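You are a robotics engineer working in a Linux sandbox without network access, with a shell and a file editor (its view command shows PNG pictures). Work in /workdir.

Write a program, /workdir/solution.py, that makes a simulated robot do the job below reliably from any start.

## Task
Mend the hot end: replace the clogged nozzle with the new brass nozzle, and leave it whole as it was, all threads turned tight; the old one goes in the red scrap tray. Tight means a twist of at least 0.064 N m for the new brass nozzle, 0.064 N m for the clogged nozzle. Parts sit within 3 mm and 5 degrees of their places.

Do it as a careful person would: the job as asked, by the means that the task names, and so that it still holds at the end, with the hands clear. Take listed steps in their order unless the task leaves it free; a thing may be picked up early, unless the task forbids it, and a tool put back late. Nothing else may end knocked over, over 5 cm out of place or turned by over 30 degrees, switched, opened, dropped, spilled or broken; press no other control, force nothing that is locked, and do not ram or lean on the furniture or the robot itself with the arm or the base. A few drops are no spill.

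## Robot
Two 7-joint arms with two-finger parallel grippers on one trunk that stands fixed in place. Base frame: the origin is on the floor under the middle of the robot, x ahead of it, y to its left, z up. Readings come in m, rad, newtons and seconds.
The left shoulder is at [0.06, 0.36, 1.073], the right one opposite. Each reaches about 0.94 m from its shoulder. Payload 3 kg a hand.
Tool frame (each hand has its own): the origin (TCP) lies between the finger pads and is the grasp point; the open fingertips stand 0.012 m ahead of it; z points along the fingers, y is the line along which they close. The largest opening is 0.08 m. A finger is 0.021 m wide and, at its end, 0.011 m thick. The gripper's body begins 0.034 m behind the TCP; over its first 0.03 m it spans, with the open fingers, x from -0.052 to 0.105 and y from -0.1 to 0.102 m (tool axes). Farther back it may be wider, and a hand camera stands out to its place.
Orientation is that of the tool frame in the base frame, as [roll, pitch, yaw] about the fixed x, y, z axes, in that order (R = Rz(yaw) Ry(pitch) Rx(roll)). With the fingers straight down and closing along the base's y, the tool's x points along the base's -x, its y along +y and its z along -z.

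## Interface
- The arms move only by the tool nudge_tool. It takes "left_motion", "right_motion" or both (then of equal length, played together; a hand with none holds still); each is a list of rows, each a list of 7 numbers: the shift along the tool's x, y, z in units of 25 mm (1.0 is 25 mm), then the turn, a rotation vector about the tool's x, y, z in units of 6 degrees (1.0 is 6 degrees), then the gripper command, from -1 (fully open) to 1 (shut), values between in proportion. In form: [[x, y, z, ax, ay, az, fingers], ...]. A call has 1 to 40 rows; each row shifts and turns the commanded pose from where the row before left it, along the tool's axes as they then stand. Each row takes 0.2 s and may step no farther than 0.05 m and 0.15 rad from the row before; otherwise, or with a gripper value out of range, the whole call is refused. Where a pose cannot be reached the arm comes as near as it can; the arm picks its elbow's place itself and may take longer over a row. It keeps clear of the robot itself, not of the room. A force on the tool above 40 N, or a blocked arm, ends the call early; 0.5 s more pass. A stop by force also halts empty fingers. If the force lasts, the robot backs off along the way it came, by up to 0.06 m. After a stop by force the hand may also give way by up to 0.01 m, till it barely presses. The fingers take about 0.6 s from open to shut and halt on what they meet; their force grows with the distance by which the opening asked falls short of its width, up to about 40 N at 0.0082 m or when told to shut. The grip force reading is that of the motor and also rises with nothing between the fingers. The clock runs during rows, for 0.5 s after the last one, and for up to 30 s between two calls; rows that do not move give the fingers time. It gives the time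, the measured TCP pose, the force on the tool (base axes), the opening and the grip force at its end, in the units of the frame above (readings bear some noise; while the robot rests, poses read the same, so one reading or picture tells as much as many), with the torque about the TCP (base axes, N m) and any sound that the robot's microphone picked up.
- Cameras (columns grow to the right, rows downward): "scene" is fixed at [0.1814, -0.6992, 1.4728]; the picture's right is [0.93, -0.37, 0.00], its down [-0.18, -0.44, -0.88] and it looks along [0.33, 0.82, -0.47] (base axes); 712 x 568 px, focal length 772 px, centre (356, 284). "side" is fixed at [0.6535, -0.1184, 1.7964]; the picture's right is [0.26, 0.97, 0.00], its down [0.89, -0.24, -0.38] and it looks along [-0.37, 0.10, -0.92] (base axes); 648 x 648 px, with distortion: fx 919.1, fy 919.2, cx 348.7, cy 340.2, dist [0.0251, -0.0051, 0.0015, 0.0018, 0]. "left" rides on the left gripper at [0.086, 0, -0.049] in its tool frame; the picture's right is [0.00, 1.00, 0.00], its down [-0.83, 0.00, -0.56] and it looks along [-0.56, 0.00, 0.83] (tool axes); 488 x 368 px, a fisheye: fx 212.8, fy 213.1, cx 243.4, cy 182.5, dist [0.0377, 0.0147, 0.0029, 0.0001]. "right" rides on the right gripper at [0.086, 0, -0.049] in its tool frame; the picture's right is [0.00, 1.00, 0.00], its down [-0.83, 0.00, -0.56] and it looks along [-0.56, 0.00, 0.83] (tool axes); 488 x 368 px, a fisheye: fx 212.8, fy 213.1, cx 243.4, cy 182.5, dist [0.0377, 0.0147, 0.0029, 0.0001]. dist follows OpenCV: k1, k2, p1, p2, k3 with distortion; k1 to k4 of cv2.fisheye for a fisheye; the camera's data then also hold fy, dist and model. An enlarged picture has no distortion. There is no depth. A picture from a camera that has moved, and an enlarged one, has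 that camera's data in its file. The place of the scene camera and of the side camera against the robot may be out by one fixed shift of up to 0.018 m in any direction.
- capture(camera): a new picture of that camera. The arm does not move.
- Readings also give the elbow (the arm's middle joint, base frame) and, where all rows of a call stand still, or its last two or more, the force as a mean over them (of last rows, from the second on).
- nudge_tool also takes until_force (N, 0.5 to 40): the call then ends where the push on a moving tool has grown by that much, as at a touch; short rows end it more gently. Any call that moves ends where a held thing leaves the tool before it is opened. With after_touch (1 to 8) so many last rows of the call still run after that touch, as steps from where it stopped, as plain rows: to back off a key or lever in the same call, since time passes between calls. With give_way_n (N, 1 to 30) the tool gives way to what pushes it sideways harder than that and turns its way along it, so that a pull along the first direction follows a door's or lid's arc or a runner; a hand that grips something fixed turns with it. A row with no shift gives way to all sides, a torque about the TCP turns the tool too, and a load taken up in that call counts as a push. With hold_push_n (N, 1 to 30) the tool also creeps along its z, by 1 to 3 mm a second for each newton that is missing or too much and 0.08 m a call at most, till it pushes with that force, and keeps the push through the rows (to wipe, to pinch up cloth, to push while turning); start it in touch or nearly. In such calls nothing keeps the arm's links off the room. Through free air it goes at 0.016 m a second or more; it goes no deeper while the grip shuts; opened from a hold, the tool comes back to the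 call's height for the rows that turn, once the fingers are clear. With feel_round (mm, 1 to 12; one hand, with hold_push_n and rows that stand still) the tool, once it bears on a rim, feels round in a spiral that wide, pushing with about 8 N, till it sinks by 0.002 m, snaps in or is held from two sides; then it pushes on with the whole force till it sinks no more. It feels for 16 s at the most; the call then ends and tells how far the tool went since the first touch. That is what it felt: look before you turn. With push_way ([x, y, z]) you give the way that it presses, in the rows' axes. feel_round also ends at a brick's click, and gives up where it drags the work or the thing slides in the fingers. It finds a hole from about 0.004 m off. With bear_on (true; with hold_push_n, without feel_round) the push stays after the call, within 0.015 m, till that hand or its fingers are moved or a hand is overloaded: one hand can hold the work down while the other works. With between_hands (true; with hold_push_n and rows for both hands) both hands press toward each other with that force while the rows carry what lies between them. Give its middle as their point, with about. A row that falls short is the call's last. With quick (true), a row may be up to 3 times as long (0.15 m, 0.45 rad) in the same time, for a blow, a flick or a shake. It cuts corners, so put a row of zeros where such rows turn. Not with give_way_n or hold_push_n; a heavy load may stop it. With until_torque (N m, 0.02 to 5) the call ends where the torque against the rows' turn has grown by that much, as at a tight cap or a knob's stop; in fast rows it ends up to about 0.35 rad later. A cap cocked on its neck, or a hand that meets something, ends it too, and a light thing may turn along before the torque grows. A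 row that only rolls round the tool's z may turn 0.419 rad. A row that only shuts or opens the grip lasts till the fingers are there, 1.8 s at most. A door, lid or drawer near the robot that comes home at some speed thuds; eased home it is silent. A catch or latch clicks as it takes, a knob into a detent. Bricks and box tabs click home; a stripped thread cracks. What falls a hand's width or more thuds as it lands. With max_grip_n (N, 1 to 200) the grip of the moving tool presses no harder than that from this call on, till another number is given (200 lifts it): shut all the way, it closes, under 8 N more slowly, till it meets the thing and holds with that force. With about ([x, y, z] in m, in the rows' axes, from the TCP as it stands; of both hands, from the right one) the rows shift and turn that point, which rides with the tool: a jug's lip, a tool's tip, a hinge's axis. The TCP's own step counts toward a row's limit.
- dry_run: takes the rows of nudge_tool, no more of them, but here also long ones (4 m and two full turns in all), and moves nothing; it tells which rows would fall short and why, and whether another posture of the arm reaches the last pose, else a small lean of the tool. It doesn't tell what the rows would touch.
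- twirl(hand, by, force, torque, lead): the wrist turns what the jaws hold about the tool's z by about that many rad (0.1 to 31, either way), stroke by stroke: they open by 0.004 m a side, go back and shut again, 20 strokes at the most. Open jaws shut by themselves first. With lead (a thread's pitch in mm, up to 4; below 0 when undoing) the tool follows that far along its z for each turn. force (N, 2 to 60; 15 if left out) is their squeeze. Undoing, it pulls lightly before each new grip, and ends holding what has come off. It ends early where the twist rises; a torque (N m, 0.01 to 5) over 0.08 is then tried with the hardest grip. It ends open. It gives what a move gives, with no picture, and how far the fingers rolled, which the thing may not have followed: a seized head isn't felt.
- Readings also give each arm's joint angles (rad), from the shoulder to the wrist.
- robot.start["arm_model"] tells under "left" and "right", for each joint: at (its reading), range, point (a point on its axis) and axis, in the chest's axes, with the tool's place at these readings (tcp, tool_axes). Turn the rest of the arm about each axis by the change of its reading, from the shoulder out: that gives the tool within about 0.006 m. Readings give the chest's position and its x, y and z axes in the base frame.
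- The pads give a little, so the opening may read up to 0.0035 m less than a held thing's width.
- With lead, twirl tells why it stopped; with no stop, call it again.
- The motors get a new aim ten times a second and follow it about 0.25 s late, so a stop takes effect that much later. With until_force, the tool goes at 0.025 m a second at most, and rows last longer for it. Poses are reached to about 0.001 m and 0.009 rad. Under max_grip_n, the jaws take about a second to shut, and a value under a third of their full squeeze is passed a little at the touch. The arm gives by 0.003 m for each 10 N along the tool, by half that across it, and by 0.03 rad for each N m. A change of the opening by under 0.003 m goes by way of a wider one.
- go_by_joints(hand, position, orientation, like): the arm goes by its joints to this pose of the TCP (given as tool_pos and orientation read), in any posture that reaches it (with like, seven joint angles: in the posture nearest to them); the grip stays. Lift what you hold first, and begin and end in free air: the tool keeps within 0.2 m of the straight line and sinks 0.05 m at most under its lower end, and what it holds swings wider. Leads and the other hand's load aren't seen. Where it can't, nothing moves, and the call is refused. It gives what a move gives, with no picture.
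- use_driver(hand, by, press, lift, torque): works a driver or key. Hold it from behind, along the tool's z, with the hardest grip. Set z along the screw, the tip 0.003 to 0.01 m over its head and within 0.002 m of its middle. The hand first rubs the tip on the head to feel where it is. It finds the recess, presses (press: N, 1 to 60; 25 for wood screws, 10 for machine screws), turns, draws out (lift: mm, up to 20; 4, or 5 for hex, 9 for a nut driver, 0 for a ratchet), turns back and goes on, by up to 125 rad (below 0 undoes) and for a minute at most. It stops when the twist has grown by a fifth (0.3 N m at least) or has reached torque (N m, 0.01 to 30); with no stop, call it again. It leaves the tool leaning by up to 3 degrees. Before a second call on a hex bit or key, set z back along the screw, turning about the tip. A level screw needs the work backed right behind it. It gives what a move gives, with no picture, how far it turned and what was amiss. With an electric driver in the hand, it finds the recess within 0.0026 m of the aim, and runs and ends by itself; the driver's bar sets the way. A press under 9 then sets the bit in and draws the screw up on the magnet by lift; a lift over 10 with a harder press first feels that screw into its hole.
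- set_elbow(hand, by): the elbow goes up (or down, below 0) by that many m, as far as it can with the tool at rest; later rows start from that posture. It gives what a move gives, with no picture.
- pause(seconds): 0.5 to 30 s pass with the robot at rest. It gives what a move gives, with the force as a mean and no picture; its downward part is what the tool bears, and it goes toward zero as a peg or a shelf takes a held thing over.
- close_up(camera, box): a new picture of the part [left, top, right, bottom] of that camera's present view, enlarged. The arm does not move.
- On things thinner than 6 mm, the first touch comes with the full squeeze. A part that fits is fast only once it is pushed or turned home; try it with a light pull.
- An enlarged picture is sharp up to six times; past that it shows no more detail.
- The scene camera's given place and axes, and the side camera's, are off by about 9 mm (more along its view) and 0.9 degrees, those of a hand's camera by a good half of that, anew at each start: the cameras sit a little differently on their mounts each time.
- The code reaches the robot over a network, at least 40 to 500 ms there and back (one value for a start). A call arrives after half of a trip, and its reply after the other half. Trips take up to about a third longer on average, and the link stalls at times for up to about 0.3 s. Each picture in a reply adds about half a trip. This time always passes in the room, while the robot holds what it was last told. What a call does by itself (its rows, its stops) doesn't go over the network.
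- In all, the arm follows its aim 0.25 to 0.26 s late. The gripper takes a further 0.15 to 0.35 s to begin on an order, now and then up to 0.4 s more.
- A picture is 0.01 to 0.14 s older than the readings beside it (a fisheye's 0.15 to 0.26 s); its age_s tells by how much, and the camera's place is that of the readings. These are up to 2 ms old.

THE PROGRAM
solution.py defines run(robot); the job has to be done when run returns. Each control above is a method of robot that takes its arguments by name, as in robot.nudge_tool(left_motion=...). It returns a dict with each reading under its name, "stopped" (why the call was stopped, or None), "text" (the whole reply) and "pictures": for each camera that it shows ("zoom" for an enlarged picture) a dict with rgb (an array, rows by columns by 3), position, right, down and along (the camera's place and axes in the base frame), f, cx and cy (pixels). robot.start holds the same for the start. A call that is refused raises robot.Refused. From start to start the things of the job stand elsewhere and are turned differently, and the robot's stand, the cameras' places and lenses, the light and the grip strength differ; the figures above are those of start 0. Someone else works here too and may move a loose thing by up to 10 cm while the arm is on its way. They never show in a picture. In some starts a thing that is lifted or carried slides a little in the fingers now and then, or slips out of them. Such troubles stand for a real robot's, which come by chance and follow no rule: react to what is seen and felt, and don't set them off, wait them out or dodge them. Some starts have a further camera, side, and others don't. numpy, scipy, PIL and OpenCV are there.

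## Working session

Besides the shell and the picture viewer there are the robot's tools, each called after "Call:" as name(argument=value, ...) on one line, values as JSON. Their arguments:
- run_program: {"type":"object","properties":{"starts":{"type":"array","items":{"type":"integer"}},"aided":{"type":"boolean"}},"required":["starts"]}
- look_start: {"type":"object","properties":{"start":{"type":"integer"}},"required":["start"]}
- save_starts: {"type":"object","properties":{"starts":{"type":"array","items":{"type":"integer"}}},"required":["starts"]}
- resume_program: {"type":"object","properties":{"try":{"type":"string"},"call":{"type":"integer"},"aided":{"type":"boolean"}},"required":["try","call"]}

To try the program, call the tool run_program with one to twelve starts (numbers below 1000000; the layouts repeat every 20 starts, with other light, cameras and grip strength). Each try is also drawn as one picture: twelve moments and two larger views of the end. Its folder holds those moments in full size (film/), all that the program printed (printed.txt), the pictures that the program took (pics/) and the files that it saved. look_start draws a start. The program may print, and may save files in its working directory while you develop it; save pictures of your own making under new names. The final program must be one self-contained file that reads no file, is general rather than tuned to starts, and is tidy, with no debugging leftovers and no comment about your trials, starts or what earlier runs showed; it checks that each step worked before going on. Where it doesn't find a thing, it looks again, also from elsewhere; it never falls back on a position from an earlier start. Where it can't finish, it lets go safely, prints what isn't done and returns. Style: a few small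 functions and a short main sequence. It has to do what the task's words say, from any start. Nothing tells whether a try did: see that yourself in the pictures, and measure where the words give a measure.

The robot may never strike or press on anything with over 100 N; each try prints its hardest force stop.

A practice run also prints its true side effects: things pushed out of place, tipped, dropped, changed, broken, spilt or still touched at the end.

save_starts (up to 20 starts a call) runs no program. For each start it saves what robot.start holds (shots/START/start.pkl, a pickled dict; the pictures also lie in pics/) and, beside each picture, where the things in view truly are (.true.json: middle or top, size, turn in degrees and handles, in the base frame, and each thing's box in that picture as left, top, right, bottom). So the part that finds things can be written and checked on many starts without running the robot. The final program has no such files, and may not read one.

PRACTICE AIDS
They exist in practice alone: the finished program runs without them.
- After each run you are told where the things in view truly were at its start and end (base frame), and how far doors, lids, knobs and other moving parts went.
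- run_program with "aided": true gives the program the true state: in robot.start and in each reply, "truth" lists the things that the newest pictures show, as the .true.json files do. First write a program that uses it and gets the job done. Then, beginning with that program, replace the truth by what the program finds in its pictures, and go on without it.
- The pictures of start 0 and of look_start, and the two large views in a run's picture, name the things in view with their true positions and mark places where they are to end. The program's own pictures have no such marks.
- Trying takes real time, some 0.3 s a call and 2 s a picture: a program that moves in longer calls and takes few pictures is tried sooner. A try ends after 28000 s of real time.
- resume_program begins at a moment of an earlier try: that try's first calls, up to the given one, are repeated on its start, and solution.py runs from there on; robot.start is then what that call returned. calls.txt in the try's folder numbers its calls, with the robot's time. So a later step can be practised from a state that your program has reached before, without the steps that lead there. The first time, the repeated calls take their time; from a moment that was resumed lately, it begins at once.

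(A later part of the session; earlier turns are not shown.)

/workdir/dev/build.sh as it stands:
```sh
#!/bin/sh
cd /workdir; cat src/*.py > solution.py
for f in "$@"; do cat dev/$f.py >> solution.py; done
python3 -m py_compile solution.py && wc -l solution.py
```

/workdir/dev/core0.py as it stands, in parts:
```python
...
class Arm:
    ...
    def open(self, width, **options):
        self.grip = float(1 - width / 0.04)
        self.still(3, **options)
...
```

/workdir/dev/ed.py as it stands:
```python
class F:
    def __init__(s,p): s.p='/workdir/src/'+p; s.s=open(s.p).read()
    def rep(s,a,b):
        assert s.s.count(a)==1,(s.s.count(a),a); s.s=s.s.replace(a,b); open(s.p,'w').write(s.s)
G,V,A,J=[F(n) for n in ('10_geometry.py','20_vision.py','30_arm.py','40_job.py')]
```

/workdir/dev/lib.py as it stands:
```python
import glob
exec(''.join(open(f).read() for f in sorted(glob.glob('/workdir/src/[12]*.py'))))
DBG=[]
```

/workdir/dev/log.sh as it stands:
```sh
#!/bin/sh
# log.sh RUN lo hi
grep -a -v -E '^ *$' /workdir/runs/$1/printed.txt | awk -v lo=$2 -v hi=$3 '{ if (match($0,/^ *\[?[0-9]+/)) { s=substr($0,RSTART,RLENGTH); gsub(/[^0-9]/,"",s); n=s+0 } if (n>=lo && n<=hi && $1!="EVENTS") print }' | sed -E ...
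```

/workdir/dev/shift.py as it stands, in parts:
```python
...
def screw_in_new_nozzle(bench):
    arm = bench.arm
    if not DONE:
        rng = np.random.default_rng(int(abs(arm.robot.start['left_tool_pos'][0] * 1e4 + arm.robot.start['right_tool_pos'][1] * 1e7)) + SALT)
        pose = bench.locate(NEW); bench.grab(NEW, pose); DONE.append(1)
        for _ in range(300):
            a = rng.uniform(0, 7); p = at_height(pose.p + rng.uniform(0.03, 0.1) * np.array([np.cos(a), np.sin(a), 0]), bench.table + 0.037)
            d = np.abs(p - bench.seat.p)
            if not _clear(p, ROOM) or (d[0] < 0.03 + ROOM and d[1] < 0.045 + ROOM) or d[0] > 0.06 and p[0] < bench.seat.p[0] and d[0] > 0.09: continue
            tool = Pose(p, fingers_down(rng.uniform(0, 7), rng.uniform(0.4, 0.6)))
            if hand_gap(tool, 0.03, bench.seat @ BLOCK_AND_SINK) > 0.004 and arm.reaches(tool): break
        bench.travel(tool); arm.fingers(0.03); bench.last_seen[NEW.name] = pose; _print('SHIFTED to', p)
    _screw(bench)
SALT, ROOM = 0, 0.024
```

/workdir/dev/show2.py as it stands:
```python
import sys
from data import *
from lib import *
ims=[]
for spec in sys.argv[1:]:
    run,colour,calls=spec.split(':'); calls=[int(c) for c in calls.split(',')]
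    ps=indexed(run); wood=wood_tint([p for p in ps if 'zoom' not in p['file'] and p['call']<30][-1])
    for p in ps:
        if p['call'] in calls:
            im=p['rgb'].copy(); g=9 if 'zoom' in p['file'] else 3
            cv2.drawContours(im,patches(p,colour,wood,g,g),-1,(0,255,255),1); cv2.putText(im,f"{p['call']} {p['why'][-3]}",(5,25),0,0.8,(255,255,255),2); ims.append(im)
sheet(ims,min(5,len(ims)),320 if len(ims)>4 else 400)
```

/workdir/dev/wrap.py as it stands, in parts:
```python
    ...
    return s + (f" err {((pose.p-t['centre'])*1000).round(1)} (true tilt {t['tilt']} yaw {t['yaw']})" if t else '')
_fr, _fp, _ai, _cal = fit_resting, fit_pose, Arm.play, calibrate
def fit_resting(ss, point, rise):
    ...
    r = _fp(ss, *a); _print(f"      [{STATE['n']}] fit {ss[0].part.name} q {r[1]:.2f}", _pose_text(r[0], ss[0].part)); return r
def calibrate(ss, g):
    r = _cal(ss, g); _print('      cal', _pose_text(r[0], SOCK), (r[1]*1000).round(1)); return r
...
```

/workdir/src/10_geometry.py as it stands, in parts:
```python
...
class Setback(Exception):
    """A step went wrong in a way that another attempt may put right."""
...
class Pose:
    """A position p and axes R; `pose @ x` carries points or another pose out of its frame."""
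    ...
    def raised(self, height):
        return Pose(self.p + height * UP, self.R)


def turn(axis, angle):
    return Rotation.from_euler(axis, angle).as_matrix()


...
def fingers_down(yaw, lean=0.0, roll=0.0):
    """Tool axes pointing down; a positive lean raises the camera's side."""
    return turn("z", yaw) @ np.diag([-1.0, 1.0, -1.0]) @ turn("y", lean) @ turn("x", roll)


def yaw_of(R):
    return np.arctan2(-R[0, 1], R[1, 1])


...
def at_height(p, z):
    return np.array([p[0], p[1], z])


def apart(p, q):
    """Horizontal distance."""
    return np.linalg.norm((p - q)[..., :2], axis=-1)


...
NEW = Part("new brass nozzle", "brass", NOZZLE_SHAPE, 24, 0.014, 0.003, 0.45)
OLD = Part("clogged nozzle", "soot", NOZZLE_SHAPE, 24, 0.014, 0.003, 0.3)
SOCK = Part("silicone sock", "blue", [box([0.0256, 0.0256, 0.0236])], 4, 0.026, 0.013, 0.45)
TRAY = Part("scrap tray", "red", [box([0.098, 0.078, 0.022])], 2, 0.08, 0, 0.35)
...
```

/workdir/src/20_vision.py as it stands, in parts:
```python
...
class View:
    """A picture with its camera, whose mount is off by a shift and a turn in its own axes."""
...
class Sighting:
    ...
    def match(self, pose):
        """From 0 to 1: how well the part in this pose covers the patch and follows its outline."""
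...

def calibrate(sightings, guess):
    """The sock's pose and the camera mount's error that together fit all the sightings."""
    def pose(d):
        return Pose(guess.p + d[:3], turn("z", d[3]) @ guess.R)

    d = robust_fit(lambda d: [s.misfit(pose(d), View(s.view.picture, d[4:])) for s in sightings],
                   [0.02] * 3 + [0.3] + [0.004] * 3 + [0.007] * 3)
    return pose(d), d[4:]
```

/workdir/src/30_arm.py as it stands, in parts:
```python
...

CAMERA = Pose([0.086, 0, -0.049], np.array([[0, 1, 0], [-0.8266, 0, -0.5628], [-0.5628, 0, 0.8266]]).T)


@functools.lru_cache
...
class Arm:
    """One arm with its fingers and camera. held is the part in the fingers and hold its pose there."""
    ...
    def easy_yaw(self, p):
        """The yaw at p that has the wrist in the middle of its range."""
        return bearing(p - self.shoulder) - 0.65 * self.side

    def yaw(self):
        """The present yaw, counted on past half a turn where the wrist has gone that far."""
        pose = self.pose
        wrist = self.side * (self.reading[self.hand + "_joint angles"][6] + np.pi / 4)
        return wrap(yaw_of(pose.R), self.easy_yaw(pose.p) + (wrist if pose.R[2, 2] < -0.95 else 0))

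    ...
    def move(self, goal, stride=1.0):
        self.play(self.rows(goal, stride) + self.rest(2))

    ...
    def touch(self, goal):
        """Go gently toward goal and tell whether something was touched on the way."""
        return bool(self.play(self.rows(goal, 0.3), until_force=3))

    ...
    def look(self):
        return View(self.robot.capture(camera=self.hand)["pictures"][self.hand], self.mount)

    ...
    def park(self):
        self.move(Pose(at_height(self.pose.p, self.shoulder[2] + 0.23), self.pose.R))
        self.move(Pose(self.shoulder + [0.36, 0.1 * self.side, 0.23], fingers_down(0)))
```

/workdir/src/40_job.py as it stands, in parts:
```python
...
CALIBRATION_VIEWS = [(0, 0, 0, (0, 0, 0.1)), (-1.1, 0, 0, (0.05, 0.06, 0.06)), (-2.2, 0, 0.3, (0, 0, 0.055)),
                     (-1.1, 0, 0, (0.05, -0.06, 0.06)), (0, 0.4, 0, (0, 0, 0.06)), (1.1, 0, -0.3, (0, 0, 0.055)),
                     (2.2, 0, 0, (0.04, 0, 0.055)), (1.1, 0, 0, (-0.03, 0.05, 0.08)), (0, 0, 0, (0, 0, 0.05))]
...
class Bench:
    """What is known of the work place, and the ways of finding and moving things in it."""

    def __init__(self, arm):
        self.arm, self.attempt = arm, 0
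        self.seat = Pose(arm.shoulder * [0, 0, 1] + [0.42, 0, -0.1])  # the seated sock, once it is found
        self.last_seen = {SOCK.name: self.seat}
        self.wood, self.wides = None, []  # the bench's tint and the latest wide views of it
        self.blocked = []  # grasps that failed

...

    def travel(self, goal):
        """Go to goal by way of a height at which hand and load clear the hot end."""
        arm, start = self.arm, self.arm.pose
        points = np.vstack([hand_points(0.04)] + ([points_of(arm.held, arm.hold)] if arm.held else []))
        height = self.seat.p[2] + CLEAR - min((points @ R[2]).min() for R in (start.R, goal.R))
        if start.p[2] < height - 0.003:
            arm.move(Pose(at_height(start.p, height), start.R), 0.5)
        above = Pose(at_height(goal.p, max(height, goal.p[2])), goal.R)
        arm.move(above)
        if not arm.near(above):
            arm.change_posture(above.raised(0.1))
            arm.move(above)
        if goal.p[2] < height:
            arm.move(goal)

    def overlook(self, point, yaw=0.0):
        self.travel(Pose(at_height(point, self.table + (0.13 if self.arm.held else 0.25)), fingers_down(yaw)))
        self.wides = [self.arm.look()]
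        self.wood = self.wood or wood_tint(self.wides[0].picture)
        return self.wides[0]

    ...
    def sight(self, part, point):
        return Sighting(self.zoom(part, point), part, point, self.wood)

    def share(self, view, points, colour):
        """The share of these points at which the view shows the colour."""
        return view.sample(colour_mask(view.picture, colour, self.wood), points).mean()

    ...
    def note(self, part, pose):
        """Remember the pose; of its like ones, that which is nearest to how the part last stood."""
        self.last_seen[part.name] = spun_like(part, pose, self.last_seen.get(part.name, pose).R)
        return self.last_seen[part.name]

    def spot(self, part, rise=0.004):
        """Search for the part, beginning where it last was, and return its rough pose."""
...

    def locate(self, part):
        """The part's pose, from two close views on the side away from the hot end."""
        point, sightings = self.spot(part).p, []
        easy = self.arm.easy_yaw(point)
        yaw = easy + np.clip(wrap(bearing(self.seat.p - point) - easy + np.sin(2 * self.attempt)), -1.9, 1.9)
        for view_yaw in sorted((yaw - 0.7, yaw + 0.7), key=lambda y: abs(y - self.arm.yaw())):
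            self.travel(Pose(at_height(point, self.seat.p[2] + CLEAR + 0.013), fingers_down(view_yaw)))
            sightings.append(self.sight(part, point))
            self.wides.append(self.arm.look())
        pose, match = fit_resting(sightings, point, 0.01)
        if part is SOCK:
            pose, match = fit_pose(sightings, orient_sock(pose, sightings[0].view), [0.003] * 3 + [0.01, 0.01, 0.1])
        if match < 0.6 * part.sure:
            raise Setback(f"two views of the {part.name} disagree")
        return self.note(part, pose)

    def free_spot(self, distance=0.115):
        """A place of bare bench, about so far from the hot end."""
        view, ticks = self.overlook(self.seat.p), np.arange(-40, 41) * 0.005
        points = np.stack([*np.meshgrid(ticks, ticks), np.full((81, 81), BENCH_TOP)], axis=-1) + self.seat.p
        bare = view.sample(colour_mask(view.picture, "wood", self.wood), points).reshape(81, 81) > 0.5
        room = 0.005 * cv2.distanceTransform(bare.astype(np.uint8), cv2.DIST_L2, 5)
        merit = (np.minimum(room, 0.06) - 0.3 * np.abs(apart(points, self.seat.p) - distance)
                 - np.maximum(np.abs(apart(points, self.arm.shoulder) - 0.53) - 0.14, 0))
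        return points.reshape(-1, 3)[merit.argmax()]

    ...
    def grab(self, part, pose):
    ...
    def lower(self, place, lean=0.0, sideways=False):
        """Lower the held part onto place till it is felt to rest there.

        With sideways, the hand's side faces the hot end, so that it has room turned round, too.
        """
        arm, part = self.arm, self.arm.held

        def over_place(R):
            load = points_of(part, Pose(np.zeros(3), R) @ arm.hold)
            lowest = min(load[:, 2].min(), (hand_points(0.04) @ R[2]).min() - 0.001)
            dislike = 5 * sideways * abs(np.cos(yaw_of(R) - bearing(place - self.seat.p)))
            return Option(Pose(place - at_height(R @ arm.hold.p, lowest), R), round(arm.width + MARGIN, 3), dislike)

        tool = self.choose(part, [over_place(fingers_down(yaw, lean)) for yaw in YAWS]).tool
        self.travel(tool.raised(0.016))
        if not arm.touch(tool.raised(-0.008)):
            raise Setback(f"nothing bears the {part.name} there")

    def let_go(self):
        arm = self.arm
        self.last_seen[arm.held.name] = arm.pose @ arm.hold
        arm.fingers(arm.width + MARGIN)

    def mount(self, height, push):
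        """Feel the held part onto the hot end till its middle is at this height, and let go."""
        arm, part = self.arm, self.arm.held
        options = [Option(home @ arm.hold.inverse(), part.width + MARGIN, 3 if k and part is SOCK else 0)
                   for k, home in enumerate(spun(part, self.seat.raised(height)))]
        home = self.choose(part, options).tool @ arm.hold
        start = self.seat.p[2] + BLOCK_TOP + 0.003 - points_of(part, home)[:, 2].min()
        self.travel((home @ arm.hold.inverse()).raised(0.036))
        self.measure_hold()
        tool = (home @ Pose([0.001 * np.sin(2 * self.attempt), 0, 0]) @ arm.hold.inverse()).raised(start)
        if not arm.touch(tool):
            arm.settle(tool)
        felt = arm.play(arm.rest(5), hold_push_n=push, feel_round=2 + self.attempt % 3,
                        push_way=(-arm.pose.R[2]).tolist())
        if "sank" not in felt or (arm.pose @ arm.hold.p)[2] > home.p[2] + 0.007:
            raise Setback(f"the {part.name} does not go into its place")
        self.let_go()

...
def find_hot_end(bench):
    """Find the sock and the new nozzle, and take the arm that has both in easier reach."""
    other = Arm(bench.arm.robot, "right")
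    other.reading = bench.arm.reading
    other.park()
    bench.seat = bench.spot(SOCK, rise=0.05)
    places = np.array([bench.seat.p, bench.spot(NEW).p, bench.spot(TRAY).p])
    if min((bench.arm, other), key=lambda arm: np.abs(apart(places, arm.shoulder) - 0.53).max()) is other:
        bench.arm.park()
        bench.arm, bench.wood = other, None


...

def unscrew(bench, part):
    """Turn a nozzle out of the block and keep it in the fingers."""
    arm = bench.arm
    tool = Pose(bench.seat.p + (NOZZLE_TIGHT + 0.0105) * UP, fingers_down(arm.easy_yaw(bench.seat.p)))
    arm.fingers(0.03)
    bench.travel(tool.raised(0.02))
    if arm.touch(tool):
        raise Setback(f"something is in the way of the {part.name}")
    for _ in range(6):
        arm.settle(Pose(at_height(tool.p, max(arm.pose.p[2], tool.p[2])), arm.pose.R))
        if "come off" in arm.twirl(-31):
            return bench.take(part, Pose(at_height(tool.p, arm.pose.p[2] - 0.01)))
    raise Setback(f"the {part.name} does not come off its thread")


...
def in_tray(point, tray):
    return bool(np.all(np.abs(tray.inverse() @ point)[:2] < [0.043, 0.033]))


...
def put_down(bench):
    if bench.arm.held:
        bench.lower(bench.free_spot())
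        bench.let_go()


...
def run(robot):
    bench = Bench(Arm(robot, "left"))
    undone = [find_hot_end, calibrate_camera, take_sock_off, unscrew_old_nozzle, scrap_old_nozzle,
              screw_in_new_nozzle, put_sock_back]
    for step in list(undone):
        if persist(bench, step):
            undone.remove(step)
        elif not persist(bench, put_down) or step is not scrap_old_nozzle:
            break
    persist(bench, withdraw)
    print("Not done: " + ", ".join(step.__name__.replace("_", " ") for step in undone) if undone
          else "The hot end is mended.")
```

View /workdir/m.png

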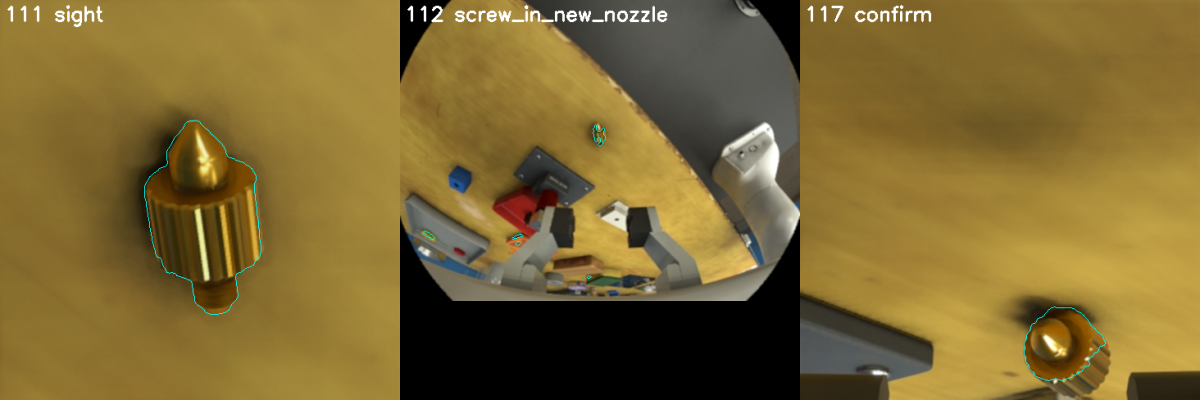

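```bash
cd /workdir/dev; python3 - <<'E'
from ed import *
A.rep('''    def yaw(self):''','''    def strain(self, places):
        """How far the worst of these places is from the middle of the arm's reach."""
        return np.abs(apart(places, self.shoulder) - MIDDLE_OF_REACH).max()

    def within_reach(self, p):
        distance = apart(p, self.shoulder)
        return self.shoulder + (p - self.shoulder) * np.clip(distance, 0.33, 0.68) / distance

    def yaw(self):''')
A.rep('''[-0.5628, 0, 0.8266]]).T)
''','''[-0.5628, 0, 0.8266]]).T)
MIDDLE_OF_REACH = 0.53
''')
A.rep('[0.36, 0.1 * self.side, 0.23]','[0.38, 0.2 * self.side, 0.23]')
J.rep('''    def __init__(self, arm):
        self.arm, self.attempt = arm, 0
        self.seat = Pose(arm.shoulder * [0, 0, 1] + [0.42, 0, -0.1])''','''    def __init__(self, robot):
        self.arm, self.idle_arm, self.attempt = Arm(robot, "left"), Arm(robot, "right"), 0
        self.seat = Pose(self.arm.shoulder * [0, 0, 1] + [0.42, 0, -0.1])''')
J.rep('''    def travel(self, goal):''','''    def change_arms(self):
        self.arm.park()
        self.arm, self.idle_arm, self.wood = self.idle_arm, self.arm, None

    def travel(self, goal):''')
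J.rep('''        self.travel(Pose(at_height(point, self.table + (0.13 if self.arm.held else 0.25)), fingers_down(yaw)))
''','''        height = self.table + (0.13 if self.arm.held else 0.25)
        self.travel(Pose(at_height(self.arm.within_reach(point), height), fingers_down(yaw)))
''')
J.rep('''    def locate(self, part):
        """The part's pose, from two close views on the side away from the hot end."""
        point, sightings = self.spot(part).p, []
''','''    def calibrate(self):
        """Find out how the working arm's camera is mounted by looking at the sock; return the sock's pose."""
        arm, sightings, rough = self.arm, [], self.spot(SOCK, rise=0.02)
        middle = at_height(rough.p, max(rough.p[2], self.seat.p[2]))
        for yaw, lean, roll, place in CALIBRATION_VIEWS:
            R = fingers_down(arm.easy_yaw(middle) + yaw, lean, roll)
            arm.move(Pose(middle - R @ place, R))
            sightings.append(self.sight(SOCK, rough.p))
        pose, mount = fit_mount(sightings, Pose(rough.p, turn("z", yaw_of(rough.R))))
        for sighting in sightings:
            sighting.view = View(sighting.view.picture, mount)
        if np.median([sighting.match(pose) for sighting in sightings]) < 0.7:
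            raise Setback("the views of the sock disagree")
        arm.mount = mount
        return self.note(SOCK, pose)

    def locate(self, part):
        """The part's pose, from two close views on the side away from the hot end."""
        if not self.arm.mount.any():
            self.calibrate()
        point, sightings = self.spot(part).p, []
        if self.arm.strain(point) > max(0.21, self.idle_arm.strain(point)):
            self.change_arms()
            raise Setback(f"the {part.name} is for the other arm to reach")
''')
J.rep('''        """A place of bare bench, about so far from the hot end."""
        view, ticks = self.overlook(self.seat.p), np.arange(-40, 41) * 0.005
''','''        """A place about so far from the hot end where the latest look from above showed bare bench."""
        view, ticks = self.wides[0], np.arange(-40, 41) * 0.005
''')
J.rep('self.arm.shoulder) - 0.53) - 0.14','self.arm.shoulder) - MIDDLE_OF_REACH) - 0.14')
J.rep('''        self.travel(tool.raised(0.016))
        if not arm.touch(tool.raised(-0.008)):
            raise Setback(f"nothing bears the {part.name} there")
''','''        self.travel(tool.raised(0.026))
        if not arm.touch(tool.raised(-0.008)) or arm.pose.p[2] > tool.p[2] + 0.01:
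            raise Setback(f"the {part.name} finds no rest there")
''')
J.rep('''        if "sank" not in felt or (arm.pose @ arm.hold.p)[2] > home.p[2] + 0.007:
''','''        if (arm.pose @ arm.hold.p)[2] > home.p[2] + (0.007 if "sank" in felt else 0.002):
''')
i=J.s.index('    other = Arm(bench.arm.robot'); j=J.s.index('def unscrew(bench')
J.rep(J.s[i:j],'''    bench.idle_arm.park()
    bench.seat = bench.spot(SOCK, rise=0.05)
    places = np.array([bench.seat.p, bench.spot(NEW).p, bench.spot(TRAY).p])
    if bench.idle_arm.strain(places) < bench.arm.strain(places):
        bench.change_arms()


def measure_hot_end(bench):
    bench.seat = bench.calibrate()


def take_sock_off(bench):
    bench.overlook(bench.seat.p)
    if not bench.arm.held:
        pose = bench.locate(SOCK) if bench.attempt else bench.seat
        if apart(pose.p, bench.seat.p) > 0.06:
            return
        bench.grab(SOCK, pose)
    bench.lower(bench.free_spot())
    bench.let_go()


''')
J.rep('''    arm = bench.arm
    if not arm.held:
        tray = bench.spot(TRAY)
        if in_tray(bench.spot(OLD).p, tray):
            return
        bench.grab(OLD, bench.locate(OLD))
    floor = at_height(bench.spot(TRAY).p, bench.table + 0.004)
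    bench.lower(floor)
    if bench.share(arm.look(), floor''','''    tray = bench.spot(TRAY) if bench.attempt else bench.last_seen[TRAY.name]
    if not bench.arm.held:
        if in_tray(bench.spot(OLD).p, tray):
            return
        bench.grab(OLD, bench.locate(OLD))
    floor = at_height(tray.p, bench.table + 0.004)
    bench.lower(floor)
    if bench.share(bench.arm.look(), floor''')
J.rep('''    if bench.arm.held:
        bench.lower(bench.free_spot())''','''    if bench.arm.held:
        bench.overlook(bench.seat.p)
        bench.lower(bench.free_spot())''')
J.rep('Bench(Arm(robot, "left"))','Bench(robot)')
J.rep('[find_hot_end, calibrate_camera,','[find_hot_end, measure_hot_end,')
V.rep('def calibrate(sightings, guess):','def fit_mount(sightings, guess):')
E
sed -i 's/Arm.play, calibrate$/Arm.play, fit_mount/; s/^def calibrate(ss, g)/def fit_mount(ss, g)/' wrap.py; grep -n "apart(pose.p, bench.seat.p) >" ../src/40_job.py
```

```text
336:        if apart(pose.p, bench.seat.p) > 0.06:
```

```bash
cd /workdir/dev; sed -i 's/if apart(pose.p, bench.seat.p) > 0.06:/if apart(pose.p, bench.seat.p) > 0.025:/' ../src/40_job.py
python3 - <<'E'
s=open('shift.py').read()
s=s.replace("rng.uniform(0.03, 0.1)","rng.uniform(0.03, 0.3 if FAR else 0.1)").replace("range(300)","range(3000)")
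s=s.replace("            tool = Pose(p,","            if FAR and (arm.strain(p) < 0.23 or arm.strain(p) > 0.26 or bench.idle_arm.strain(p) > 0.22): continue\n            tool = Pose(p,")
s=s.replace("SALT, ROOM = 0, 0.024","SALT, ROOM, FAR = 0, 0.024, True")
open('shift.py','w').write(s)
E
./build.sh wrap shift
```

```text
1015 solution.py
```

Call:
run_program(starts=[35,43,45,38], aided=true)

```text
start 35: the program ran to its end; ended at 652 s after 243 calls; force stops 0; side effects: none; picture: runs/027_start35/film.png
truly, at the start (base frame, m): new brass nozzle middle [0.342, 0.28, 0.913], turned 140.0 degrees; silicone sock middle [0.385, 0.06, 0.972], turned -90.0 degrees; clogged nozzle middle [0.385, 0.06, 0.976], turned -90.0 degrees; scrap top [0.473, 0.084, 0.904], turned -4.0 degrees; red scrap tray middle [0.473, 0.084, 0.911], turned -4.0 degrees; printed box cover middle [0.59, 0.14, 0.907], turned -99.0 degrees; sample tray middle [0.81, -0.04, 0.914], turned -90.0 degrees; filament end middle [0.55, 0.435, 0.901], turned -90.0 degrees; peeled brim middle [0.685, 0.126, 0.9], turned 40.0 degrees; sponge middle [0.61, 0.375, 0.916]; sanding block middle [0.585, 0.265, 0.914], turned -18.0 degrees; spare build plate middle [0.64, 0.54, 0.902], turned -83.0 degrees; nozzle holder middle [0.375, 0.195, 0.907], turned -90.0 degrees; sample gear middle [0.91, -0.09, 0.91], turned -90.0 degrees
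truly, at the end (base frame, m): new brass nozzle middle [0.385, 0.06, 0.976], turned 63.0 degrees; silicone sock middle [0.385, 0.06, 0.972], turned -90.0 degrees; clogged nozzle middle [0.478, 0.088, 0.917], turned -15.0 degrees; scrap top [0.473, 0.084, 0.904], turned -4.0 degrees; spare build plate middle [0.64, 0.54, 0.902], turned -83.0 degrees
                                                                                                                                                                                                                                                                                                                                                                                                                                                                                                                                                                                                                                                                                                                                                                                                                                                                                                                                                                                                                                                                                                                                                                                                                                                                                                                                                                                                                                                                                                                                                                                                                                                                                                                                                                                                                                                                                                                                                                                                                                                                                                                             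                                                                                                                                                                                                                                                                                                                              
EVENTS 116:Setback: the new brass nozzle is for the other arm to reach ; 208:Setback: the sock is not home ; 243:The hot end is mended.

start 43: the program ran to its end; ended at 648 s after 220 calls; force stops 0; side effects: none; picture: runs/027_start43/film.png
truly, at the start (base frame, m): new brass nozzle middle [0.379, 0.249, 0.913], turned 97.0 degrees; silicone sock middle [0.435, 0.06, 0.972], turned -90.0 degrees; clogged nozzle middle [0.435, 0.06, 0.976], turned -90.0 degrees; scrap top [0.435, -0.09, 0.904], turned -90.0 degrees; nozzle holder middle [0.425, 0.195, 0.907], turned -90.0 degrees; sanding block middle [0.635, 0.265, 0.914], turned -18.0 degrees; sponge middle [0.66, 0.375, 0.916]; filament end middle [0.6, 0.435, 0.901], turned -90.0 degrees; printed box cover middle [0.64, 0.14, 0.907], turned -99.0 degrees; red scrap tray middle [0.435, -0.09, 0.911], turned -90.0 degrees; printed test pin middle [0.77, 0.235, 0.925], turned -90.0 degrees; peeled brim middle [0.735, 0.126, 0.9], turned 40.0 degrees; sample tray middle [0.86, -0.04, 0.914], turned -90.0 degrees; printed fit gauge middle [0.8, 0.3, 0.914], turned -70.0 degrees; spare build plate middle [0.69, 0.54, 0.902], turned -83.0 degrees
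truly, at the end (base frame, m): new brass nozzle middle [0.435, 0.06, 0.976], turned -45.0 degrees; silicone sock middle [0.435, 0.06, 0.972], turned -90.0 degrees; clogged nozzle middle [0.44, -0.091, 0.917], turned -119.0 degrees; scrap top [0.436, -0.088, 0.904], turned -90.0 degrees
                                                                                                                                                                                                                                                                                                                                                                                                                                                                                                                                                                                                                                                                                                                                                                                                                                                                                                                                                                                                                                                                                                                                                                                                                                                                                                                                                                                                                                                                                                                                                                                                                                                                                                                                                                                                                                                                                                                                                                                                                                                                                                                                                                                             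                                                                                                                                                                                                       
EVENTS 65:Setback: the tray is not under the clogged nozzle ; 112:Setback: the new brass nozzle is for the other arm to reach ; 209:Setback: the sock is not home ; 220:The hot end is mended.

start 45: the program ran to its end; ended at 721 s after 313 calls; force stops 0; side effects: none; picture: runs/027_start45/film.png
truly, at the start (base frame, m): new brass nozzle middle [0.522, 0.294, 0.913], turned -108.0 degrees; silicone sock middle [0.435, 0.11, 0.972], turned -90.0 degrees; clogged nozzle middle [0.435, 0.11, 0.976], turned -90.0 degrees; scrap top [0.435, -0.04, 0.904], turned -90.0 degrees; red scrap tray middle [0.435, -0.04, 0.911], turned -90.0 degrees; filament end middle [0.6, 0.485, 0.901], turned -90.0 degrees; sponge middle [0.66, 0.425, 0.916]; printed box cover middle [0.64, 0.19, 0.907], turned -99.0 degrees; sanding block middle [0.635, 0.315, 0.914], turned -18.0 degrees; nozzle holder middle [0.425, 0.245, 0.907], turned -90.0 degrees; peeled brim middle [0.735, 0.176, 0.9], turned 40.0 degrees; sample tray middle [0.86, 0.01, 0.914], turned -90.0 degrees; spare build plate middle [0.69, 0.59, 0.902], turned -83.0 degrees
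truly, at the end (base frame, m): new brass nozzle middle [0.355, 0.285, 0.907], turned 2.0 degrees; silicone sock middle [0.499, 0.157, 0.913], turned 180.0 degrees; clogged nozzle middle [0.435, -0.033, 0.917], turned 23.0 degrees; scrap top [0.435, -0.04, 0.904], turned -90.0 degrees; filament end middle [0.6, 0.485, 0.901], turned -90.0 degrees
                                                                                                                                                                                                                                                                                                                                                                                                                                                                                                                                                                                                                                                                                                                                                                                                                                                                                                                                                                                                                                                                                                                                                                                                                                                                                                                                                                                                                                                                                                                                                                                                                                                                                                                                                                                                                                                                                                                                                                                
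EVENTS 47:Setback: the silicone sock slipped out of the fingers ; 122:Setback: the new brass nozzle is for the other arm to reach ; 143:Setback: the views of the sock disagree ; 164:Setback: the views of the sock disagree ; 185:Setback: the views of the sock disagree ; 206:Setback: the views of the sock disagree ; 227:Setback: the views of the sock disagree ; 248:Setback: the views of the sock disagree ; 269:Setback: the views of the sock disagree ; 290:Setback: the views of the sock disagree ; 311:Setback: the views of the sock disagree ; 313:Not done: screw in new nozzle, put sock back

start 38: the program ran to its end; ended at 620 s after 211 calls; force stops 0; side effects: none; picture: runs/027_start38/film.png
truly, at the start (base frame, m): new brass nozzle middle [0.459, 0.128, 0.913], turned 4.0 degrees; silicone sock middle [0.385, 0.06, 0.972], turned -90.0 degrees; clogged nozzle middle [0.385, 0.06, 0.976], turned -90.0 degrees; scrap top [0.471, 0.011, 0.904], turned 47.0 degrees; sanding block middle [0.585, 0.265, 0.914], turned -18.0 degrees; sponge middle [0.61, 0.375, 0.916]; printed test pin middle [0.72, 0.235, 0.925], turned -90.0 degrees; printed fit gauge middle [0.75, 0.3, 0.914], turned -70.0 degrees; filament end middle [0.55, 0.435, 0.901], turned -90.0 degrees; printed box cover middle [0.59, 0.14, 0.907], turned -99.0 degrees; bed glue tin middle [0.77, 0.41, 0.91], turned -114.0 degrees; peeled brim middle [0.685, 0.126, 0.9], turned 40.0 degrees; red scrap tray middle [0.471, 0.011, 0.911], turned 47.0 degrees; felt dauber middle [0.785, 0.5, 0.935], turned -90.0 degrees; glue tin lid middle [0.84, 0.35, 0.904], turned -90.0 degrees; spare build plate middle [0.64, 0.54, 0.902], turned -83.0 degrees
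truly, at the end (base frame, m): new brass nozzle middle [0.385, 0.06, 0.976], turned 57.0 degrees; silicone sock middle [0.385, 0.06, 0.972], turned -90.0 degrees; clogged nozzle middle [0.479, 0.018, 0.917], turned 53.0 degrees; scrap top [0.471, 0.011, 0.904], turned 47.0 degrees; spare build plate middle [0.64, 0.54, 0.902], turned -83.0 degrees
                                                                                                                                                                                                                                                                                                                                                                                                                                                                                                                                                                                                                                                                                                                                                                                                                                                                                                                                                                                                                                                                                                                                                                                                                                                                                                                                                                                                                                                                                                                                                                                                                                                                                                                                                                                                                                                                                                                                                                                                                                                                                                                              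                                                                                                                                                                                                                                                                                                                                                                 
EVENTS 111:Setback: the new brass nozzle is for the other arm to reach ; 211:The hot end is mended.
```

```bash
cd /workdir/dev; grep -a -h " cal " ../runs/027*/printed.txt | cut -c1-170; ./log.sh 027_start35 200 243 170 | grep -v "yaw [-0-9]* lean [-0-9]* w 0.0[0-9]* $" | head -22; ./log.sh 027_start43 205 220 170| grep -v "yaw [-0-9]* lean [-0-9]* w 0.0[0-9]* $"; ./log.sh 027_start43 60 66 190; ./log.sh 027_start45 44 47 190;  python3 show2.py 027_start35:blue:208 027_start43:blue:209 027_start43:red:65 027_start45:blue:127,129,131,133,135,137,139
```

```text
      cal [0.3846 0.06   0.9711] tilt 0 head 0 yaw 0.1 err [-0.4  0.  -0.9] (true tilt 0 yaw -90.0) [-1.3  1.6  1.1  7.5 -0.5  0.4]
      cal [ 0.3841 -0.0538  0.9129] tilt 0 head 0 yaw 74.8 err [-0.9  0.2  0.9] (true tilt 0 yaw -15.0) [ 2.4  2.6  9.2 10.  -1.7 -6.2]
      cal [0.3855 0.0605 0.9722] tilt 0 head 0 yaw 0.1 err [0.5 0.5 0.2] (true tilt 0 yaw -90.0) [-4.9  3.4 -7.6 -2.6  1.6 -2. ]
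      cal [ 0.3208 -0.0335  0.9112] tilt 0 head 0 yaw 29.9 err [-0.2  0.5 -0.8] (true tilt 0 yaw -60.0) [-4.2  0.1  3.9  6.   1.9  2.4]
      cal [0.4355 0.0595 0.9712] tilt 0 head 0 yaw -0.0 err [ 0.5 -0.5 -0.8] (true tilt 0 yaw -90.0) [-6.9  5.1  3.1  7.7  3.3  2.1]
      cal [0.5497 0.0589 0.9121] tilt 0 head 0 yaw 165.0 err [ 0.7 -1.1  0.1] (true tilt 0 yaw 75.0) [ 2.7  3.6 -1.5 -2.5 -3.7 -1.9]
      cal [0.435  0.1107 0.9723] tilt 0 head 0 yaw 0.3 err [-0.   0.7  0.3] (true tilt 0 yaw -90.0) [-5.1  0.4  2.  -4.1 -5.8 -8.2]
      cal [0.4989 0.1573 0.9112] tilt 0 head 0 yaw -0.8 err [-0.1  0.3 -1.8] (true tilt 90 yaw 180.0) [ 7.8 -1.1 -7.4  1.8  7.   3.1]
      cal [0.4991 0.157  0.9134] tilt 0 head 0 yaw -0.6 err [ 0.1 -0.   0.4] (true tilt 90 yaw 180.0) [ 8.1  1.5 -9.4  8.5  3.9  2.5]
      cal [0.4989 0.1574 0.9116] tilt 0 head 0 yaw -0.4 err [-0.1  0.4 -1.4] (true tilt 90 yaw 180.0) [ 7.9 -0.4 -7.5  4.2  6.6  3.3]
      cal [0.4992 0.1569 0.9134] tilt 0 head 0 yaw -0.7 err [ 0.2 -0.1  0.4] (true tilt 90 yaw 180.0) [ 7.8  1.6 -8.9  8.7  4.1  5.3]
      cal [0.4988 0.1575 0.9114] tilt 0 head 0 yaw -0.5 err [-0.2  0.5 -1.6] (true tilt 90 yaw 180.0) [ 7.5 -1.2 -7.4  1.   8.4  4.3]
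      cal [0.4989 0.1575 0.9121] tilt 0 head 0 yaw -0.4 err [-0.1  0.5 -0.9] (true tilt 90 yaw 180.0) [ 6.6 -0.9 -7.8  0.8 12.4  3.1]
      cal [0.499  0.157  0.9135] tilt 0 head 0 yaw -0.7 err [ 0.  -0.   0.5] (true tilt 90 yaw 180.0) [ 7.4  0.3 -9.9  1.5  7.4  4.2]
      cal [0.4988 0.1573 0.9113] tilt 0 head 0 yaw -0.6 err [-0.2  0.3 -1.7] (true tilt 90 yaw 180.0) [ 7.8 -0.4 -7.9  5.   7.   1.9]
      cal [0.499  0.1568 0.913 ] tilt 0 head 0 yaw -0.7 err [-0.  -0.2 -0. ] (true tilt 90 yaw 180.0) [ 7.1  0.5 -9.1  4.7  9.   2.8]
200 578.3 [0.3846 0.0608 1.014 ] yaw 0 lean 0 w 0.0253 hold [-0.4 0. 6.8] true [-0.4 0.2 10. ] tilt 0 
 [201] fit silicone sock q 0.51 [0.385 0.0608 1.0044] tilt 0 head 106 yaw 0.1 err [ 0. -0.2 0.4] (true tilt 0 yaw -90.0)
202 580.3 [0.3855 0.0594 0.994 ] yaw 0 lean 0 w 0.0253 {'until_force': 3} hold [-0.4 0. 9.6] true [ 0.5 -0.3 10. ] tilt 0 
203 581.7 [0.384 0.0598 0.9939] yaw 0 lean 0 w 0.0253 hold [-0.4 0. 9.6] true [-0. 0.1 9.9] tilt 0 
204 587.0 [0.385 0.0599 0.9819] yaw 0 lean 0 w 0.0253 {'hold_push_n': 8, 'feel_round': 2} hold [-0.4 0. 9.6] true [-0. 0.1 9.9] tilt 0 the left tool went since the first 
205 588.7 [0.385 0.0599 0.9819] yaw 0 lean 0 w 0.0374 g200 
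 [208] fit silicone sock q 0.95 [0.3848 0.0602 0.9727] tilt 0 head 0 yaw 0.1 err [-0.2 0.2 0.7] (true tilt 0 yaw -90.0)
Setback: the sock is not home
 [211] rest1 silicone sock q 0.96 [0.3842 0.0604 0.9741] tilt 0 head 168 yaw 0.1 err [-0.8 0.4 2.1] (true tilt 0 yaw -90.0)
 [217] rest2 silicone sock q 0.94 [0.3846 0.0605 0.9729] tilt 0 head 170 yaw -0.0 err [-0.4 0.5 0.9] (true tilt 0 yaw -90.0)
 [217] fit silicone sock q 0.94 [0.3846 0.0605 0.9729] tilt 0 head 170 yaw -0.0 err [-0.4 0.5 0.9] (true tilt 0 yaw -90.0)
219 608.2 [0.3842 0.0612 1.0091] yaw 46 lean -0 w 0.0374 g200 
 [222] fit silicone sock q 0.95 [0.3849 0.0607 0.9728] tilt 0 head 170 yaw -0.0 err [-0.1 0.7 0.8] (true tilt 0 yaw -90.0)
223 617.1 [0.3853 0.06 0.9802] yaw -90 lean 0 w 0.0374 {'until_force': 3} 
 [226] fit silicone sock q 0.91 [0.3846 0.0605 0.9729] tilt 0 head 170 yaw -0.0 err [-0.4 0.5 0.9] (true tilt 0 yaw -90.0)
227 622.3 [0.3853 0.0606 0.9791] yaw -90 lean -0 w 0.0258 g30 
229 624.5 [0.3826 0.061 1.0177] yaw -90 lean -0 w 0.0258 hold [-0. -0. 6.2] true [-1. 0.4 6.7] tilt 0 heard: pop
230 625.9 [0.3847 0.0605 1.0176] yaw -90 lean -0 w 0.0258 hold [-0. -0. 6.2] true [-0.5 0.3 6.6] tilt 1 
231 627.2 [0.3849 0.0598 1.0126] yaw -90 lean -0 w 0.0258 hold [-0. -0. 6.2] true [-0.8 0.1 7.6] tilt 0 
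 [232] fit silicone sock q 0.66 [0.3849 0.0597 1.0066] tilt 0 head 43 yaw 0.0 err [-0.1 0.7 1.6] (true tilt 0 yaw -90.0)
233 629.3 [0.3864 0.0596 0.9904] yaw -90 lean -0 w 0.0258 {'until_force': 3} hold [-0. -0. 6.] true [-0.6 -0.4 7.4] tilt 0 
234 630.6 [0.3859 0.0609 0.9921] yaw -90 lean -0 w 0.0258 hold [-0. -0. 6.] true [-0.9 0.1 7.1] tilt 0 
205 620.4 [0.4345 0.0598 0.9788] yaw -0 lean 0 w 0.0256 {'hold_push_n': 8, 'feel_round': 2} hold [-0.3 -0. 6.5] true [-0.5 0.2 6.8] tilt 0 the left tool went since the fi
206 622.2 [0.4345 0.0598 0.9788] yaw -0 lean 0 w 0.0376 g200 
 [209] fit silicone sock q 0.93 [0.4353 0.0592 0.9727] tilt 0 head 0 yaw 0.6 err [ 0.3 -0.8 0.7] (true tilt 0 yaw -90.0)
Setback: the sock is not home
 [212] rest1 silicone sock q 0.94 [0.4349 0.0592 0.9731] tilt 0 head 180 yaw -0.2 err [-0.1 -0.8 1.1] (true tilt 0 yaw -90.0)
 [218] rest2 silicone sock q 0.93 [0.4353 0.0591 0.9722] tilt 0 head -162 yaw -0.5 err [ 0.3 -0.9 0.2] (true tilt 0 yaw -90.0)
 [218] fit silicone sock q 0.93 [0.4353 0.0591 0.9722] tilt 0 head -163 yaw -0.5 err [ 0.3 -0.9 0.2] (true tilt 0 yaw -90.0)
The hot end is mended.
 61 233.5 [0.434 0.0613 1.0234] yaw -84 lean -0 w 0.0123 hold [-0.8 0. 10. ] true [-0.3 -0. 9.4] tilt 1 
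 62 239.4 [ 0.4399 -0.0988 1.0216] yaw 105 lean -0 w 0.0123 hold [-0.8 0. 10. ] true [-0.7 -0.3 9.6] tilt 0 
 63 241.0 [ 0.4383 -0.0981 0.9507] yaw 105 lean -0 w 0.0123 hold [-0.8 0. 10. ] true [-1.1 0. 9.7] tilt 0 
 64 243.2 [ 0.4396 -0.0954 0.9272] yaw 105 lean 0 w 0.0123 {'until_force': 3} hold [-0.8 0. 10. ] true [-0.3 -0.5 10.2] tilt 1 stopped in row 4 (right hand): the force on the tool changed by
Setback: the tray is not under the clogged nozzle
 66 246.1 [ 0.4395 -0.0952 1.0214] yaw 105 lean 0 w 0.0123 hold [-0.8 0. 10. ] true [-0.4 0.5 9.4] tilt 1 
 44 77.0 [0.4353 0.1102 0.9785] yaw 1 lean 0 w 0.0253 g30 heard: pop
 46 79.3 [0.4356 0.1109 1.0187] yaw 1 lean 0 w 0.0253 hold [0.3 0. 6.2] true [-0.4 0.1 6.7] tilt 0 
 47 83.8 [0.5191 0.1107 1.0183] yaw -121 lean 0 w 0.0001 hold [0.3 0. 6.2] true [ 29.4 -40.8 105.4] tilt 90 stopped in row 19 (left hand): the held thing left the tool
Setback: the silicone sock slipped out of the fingers
```

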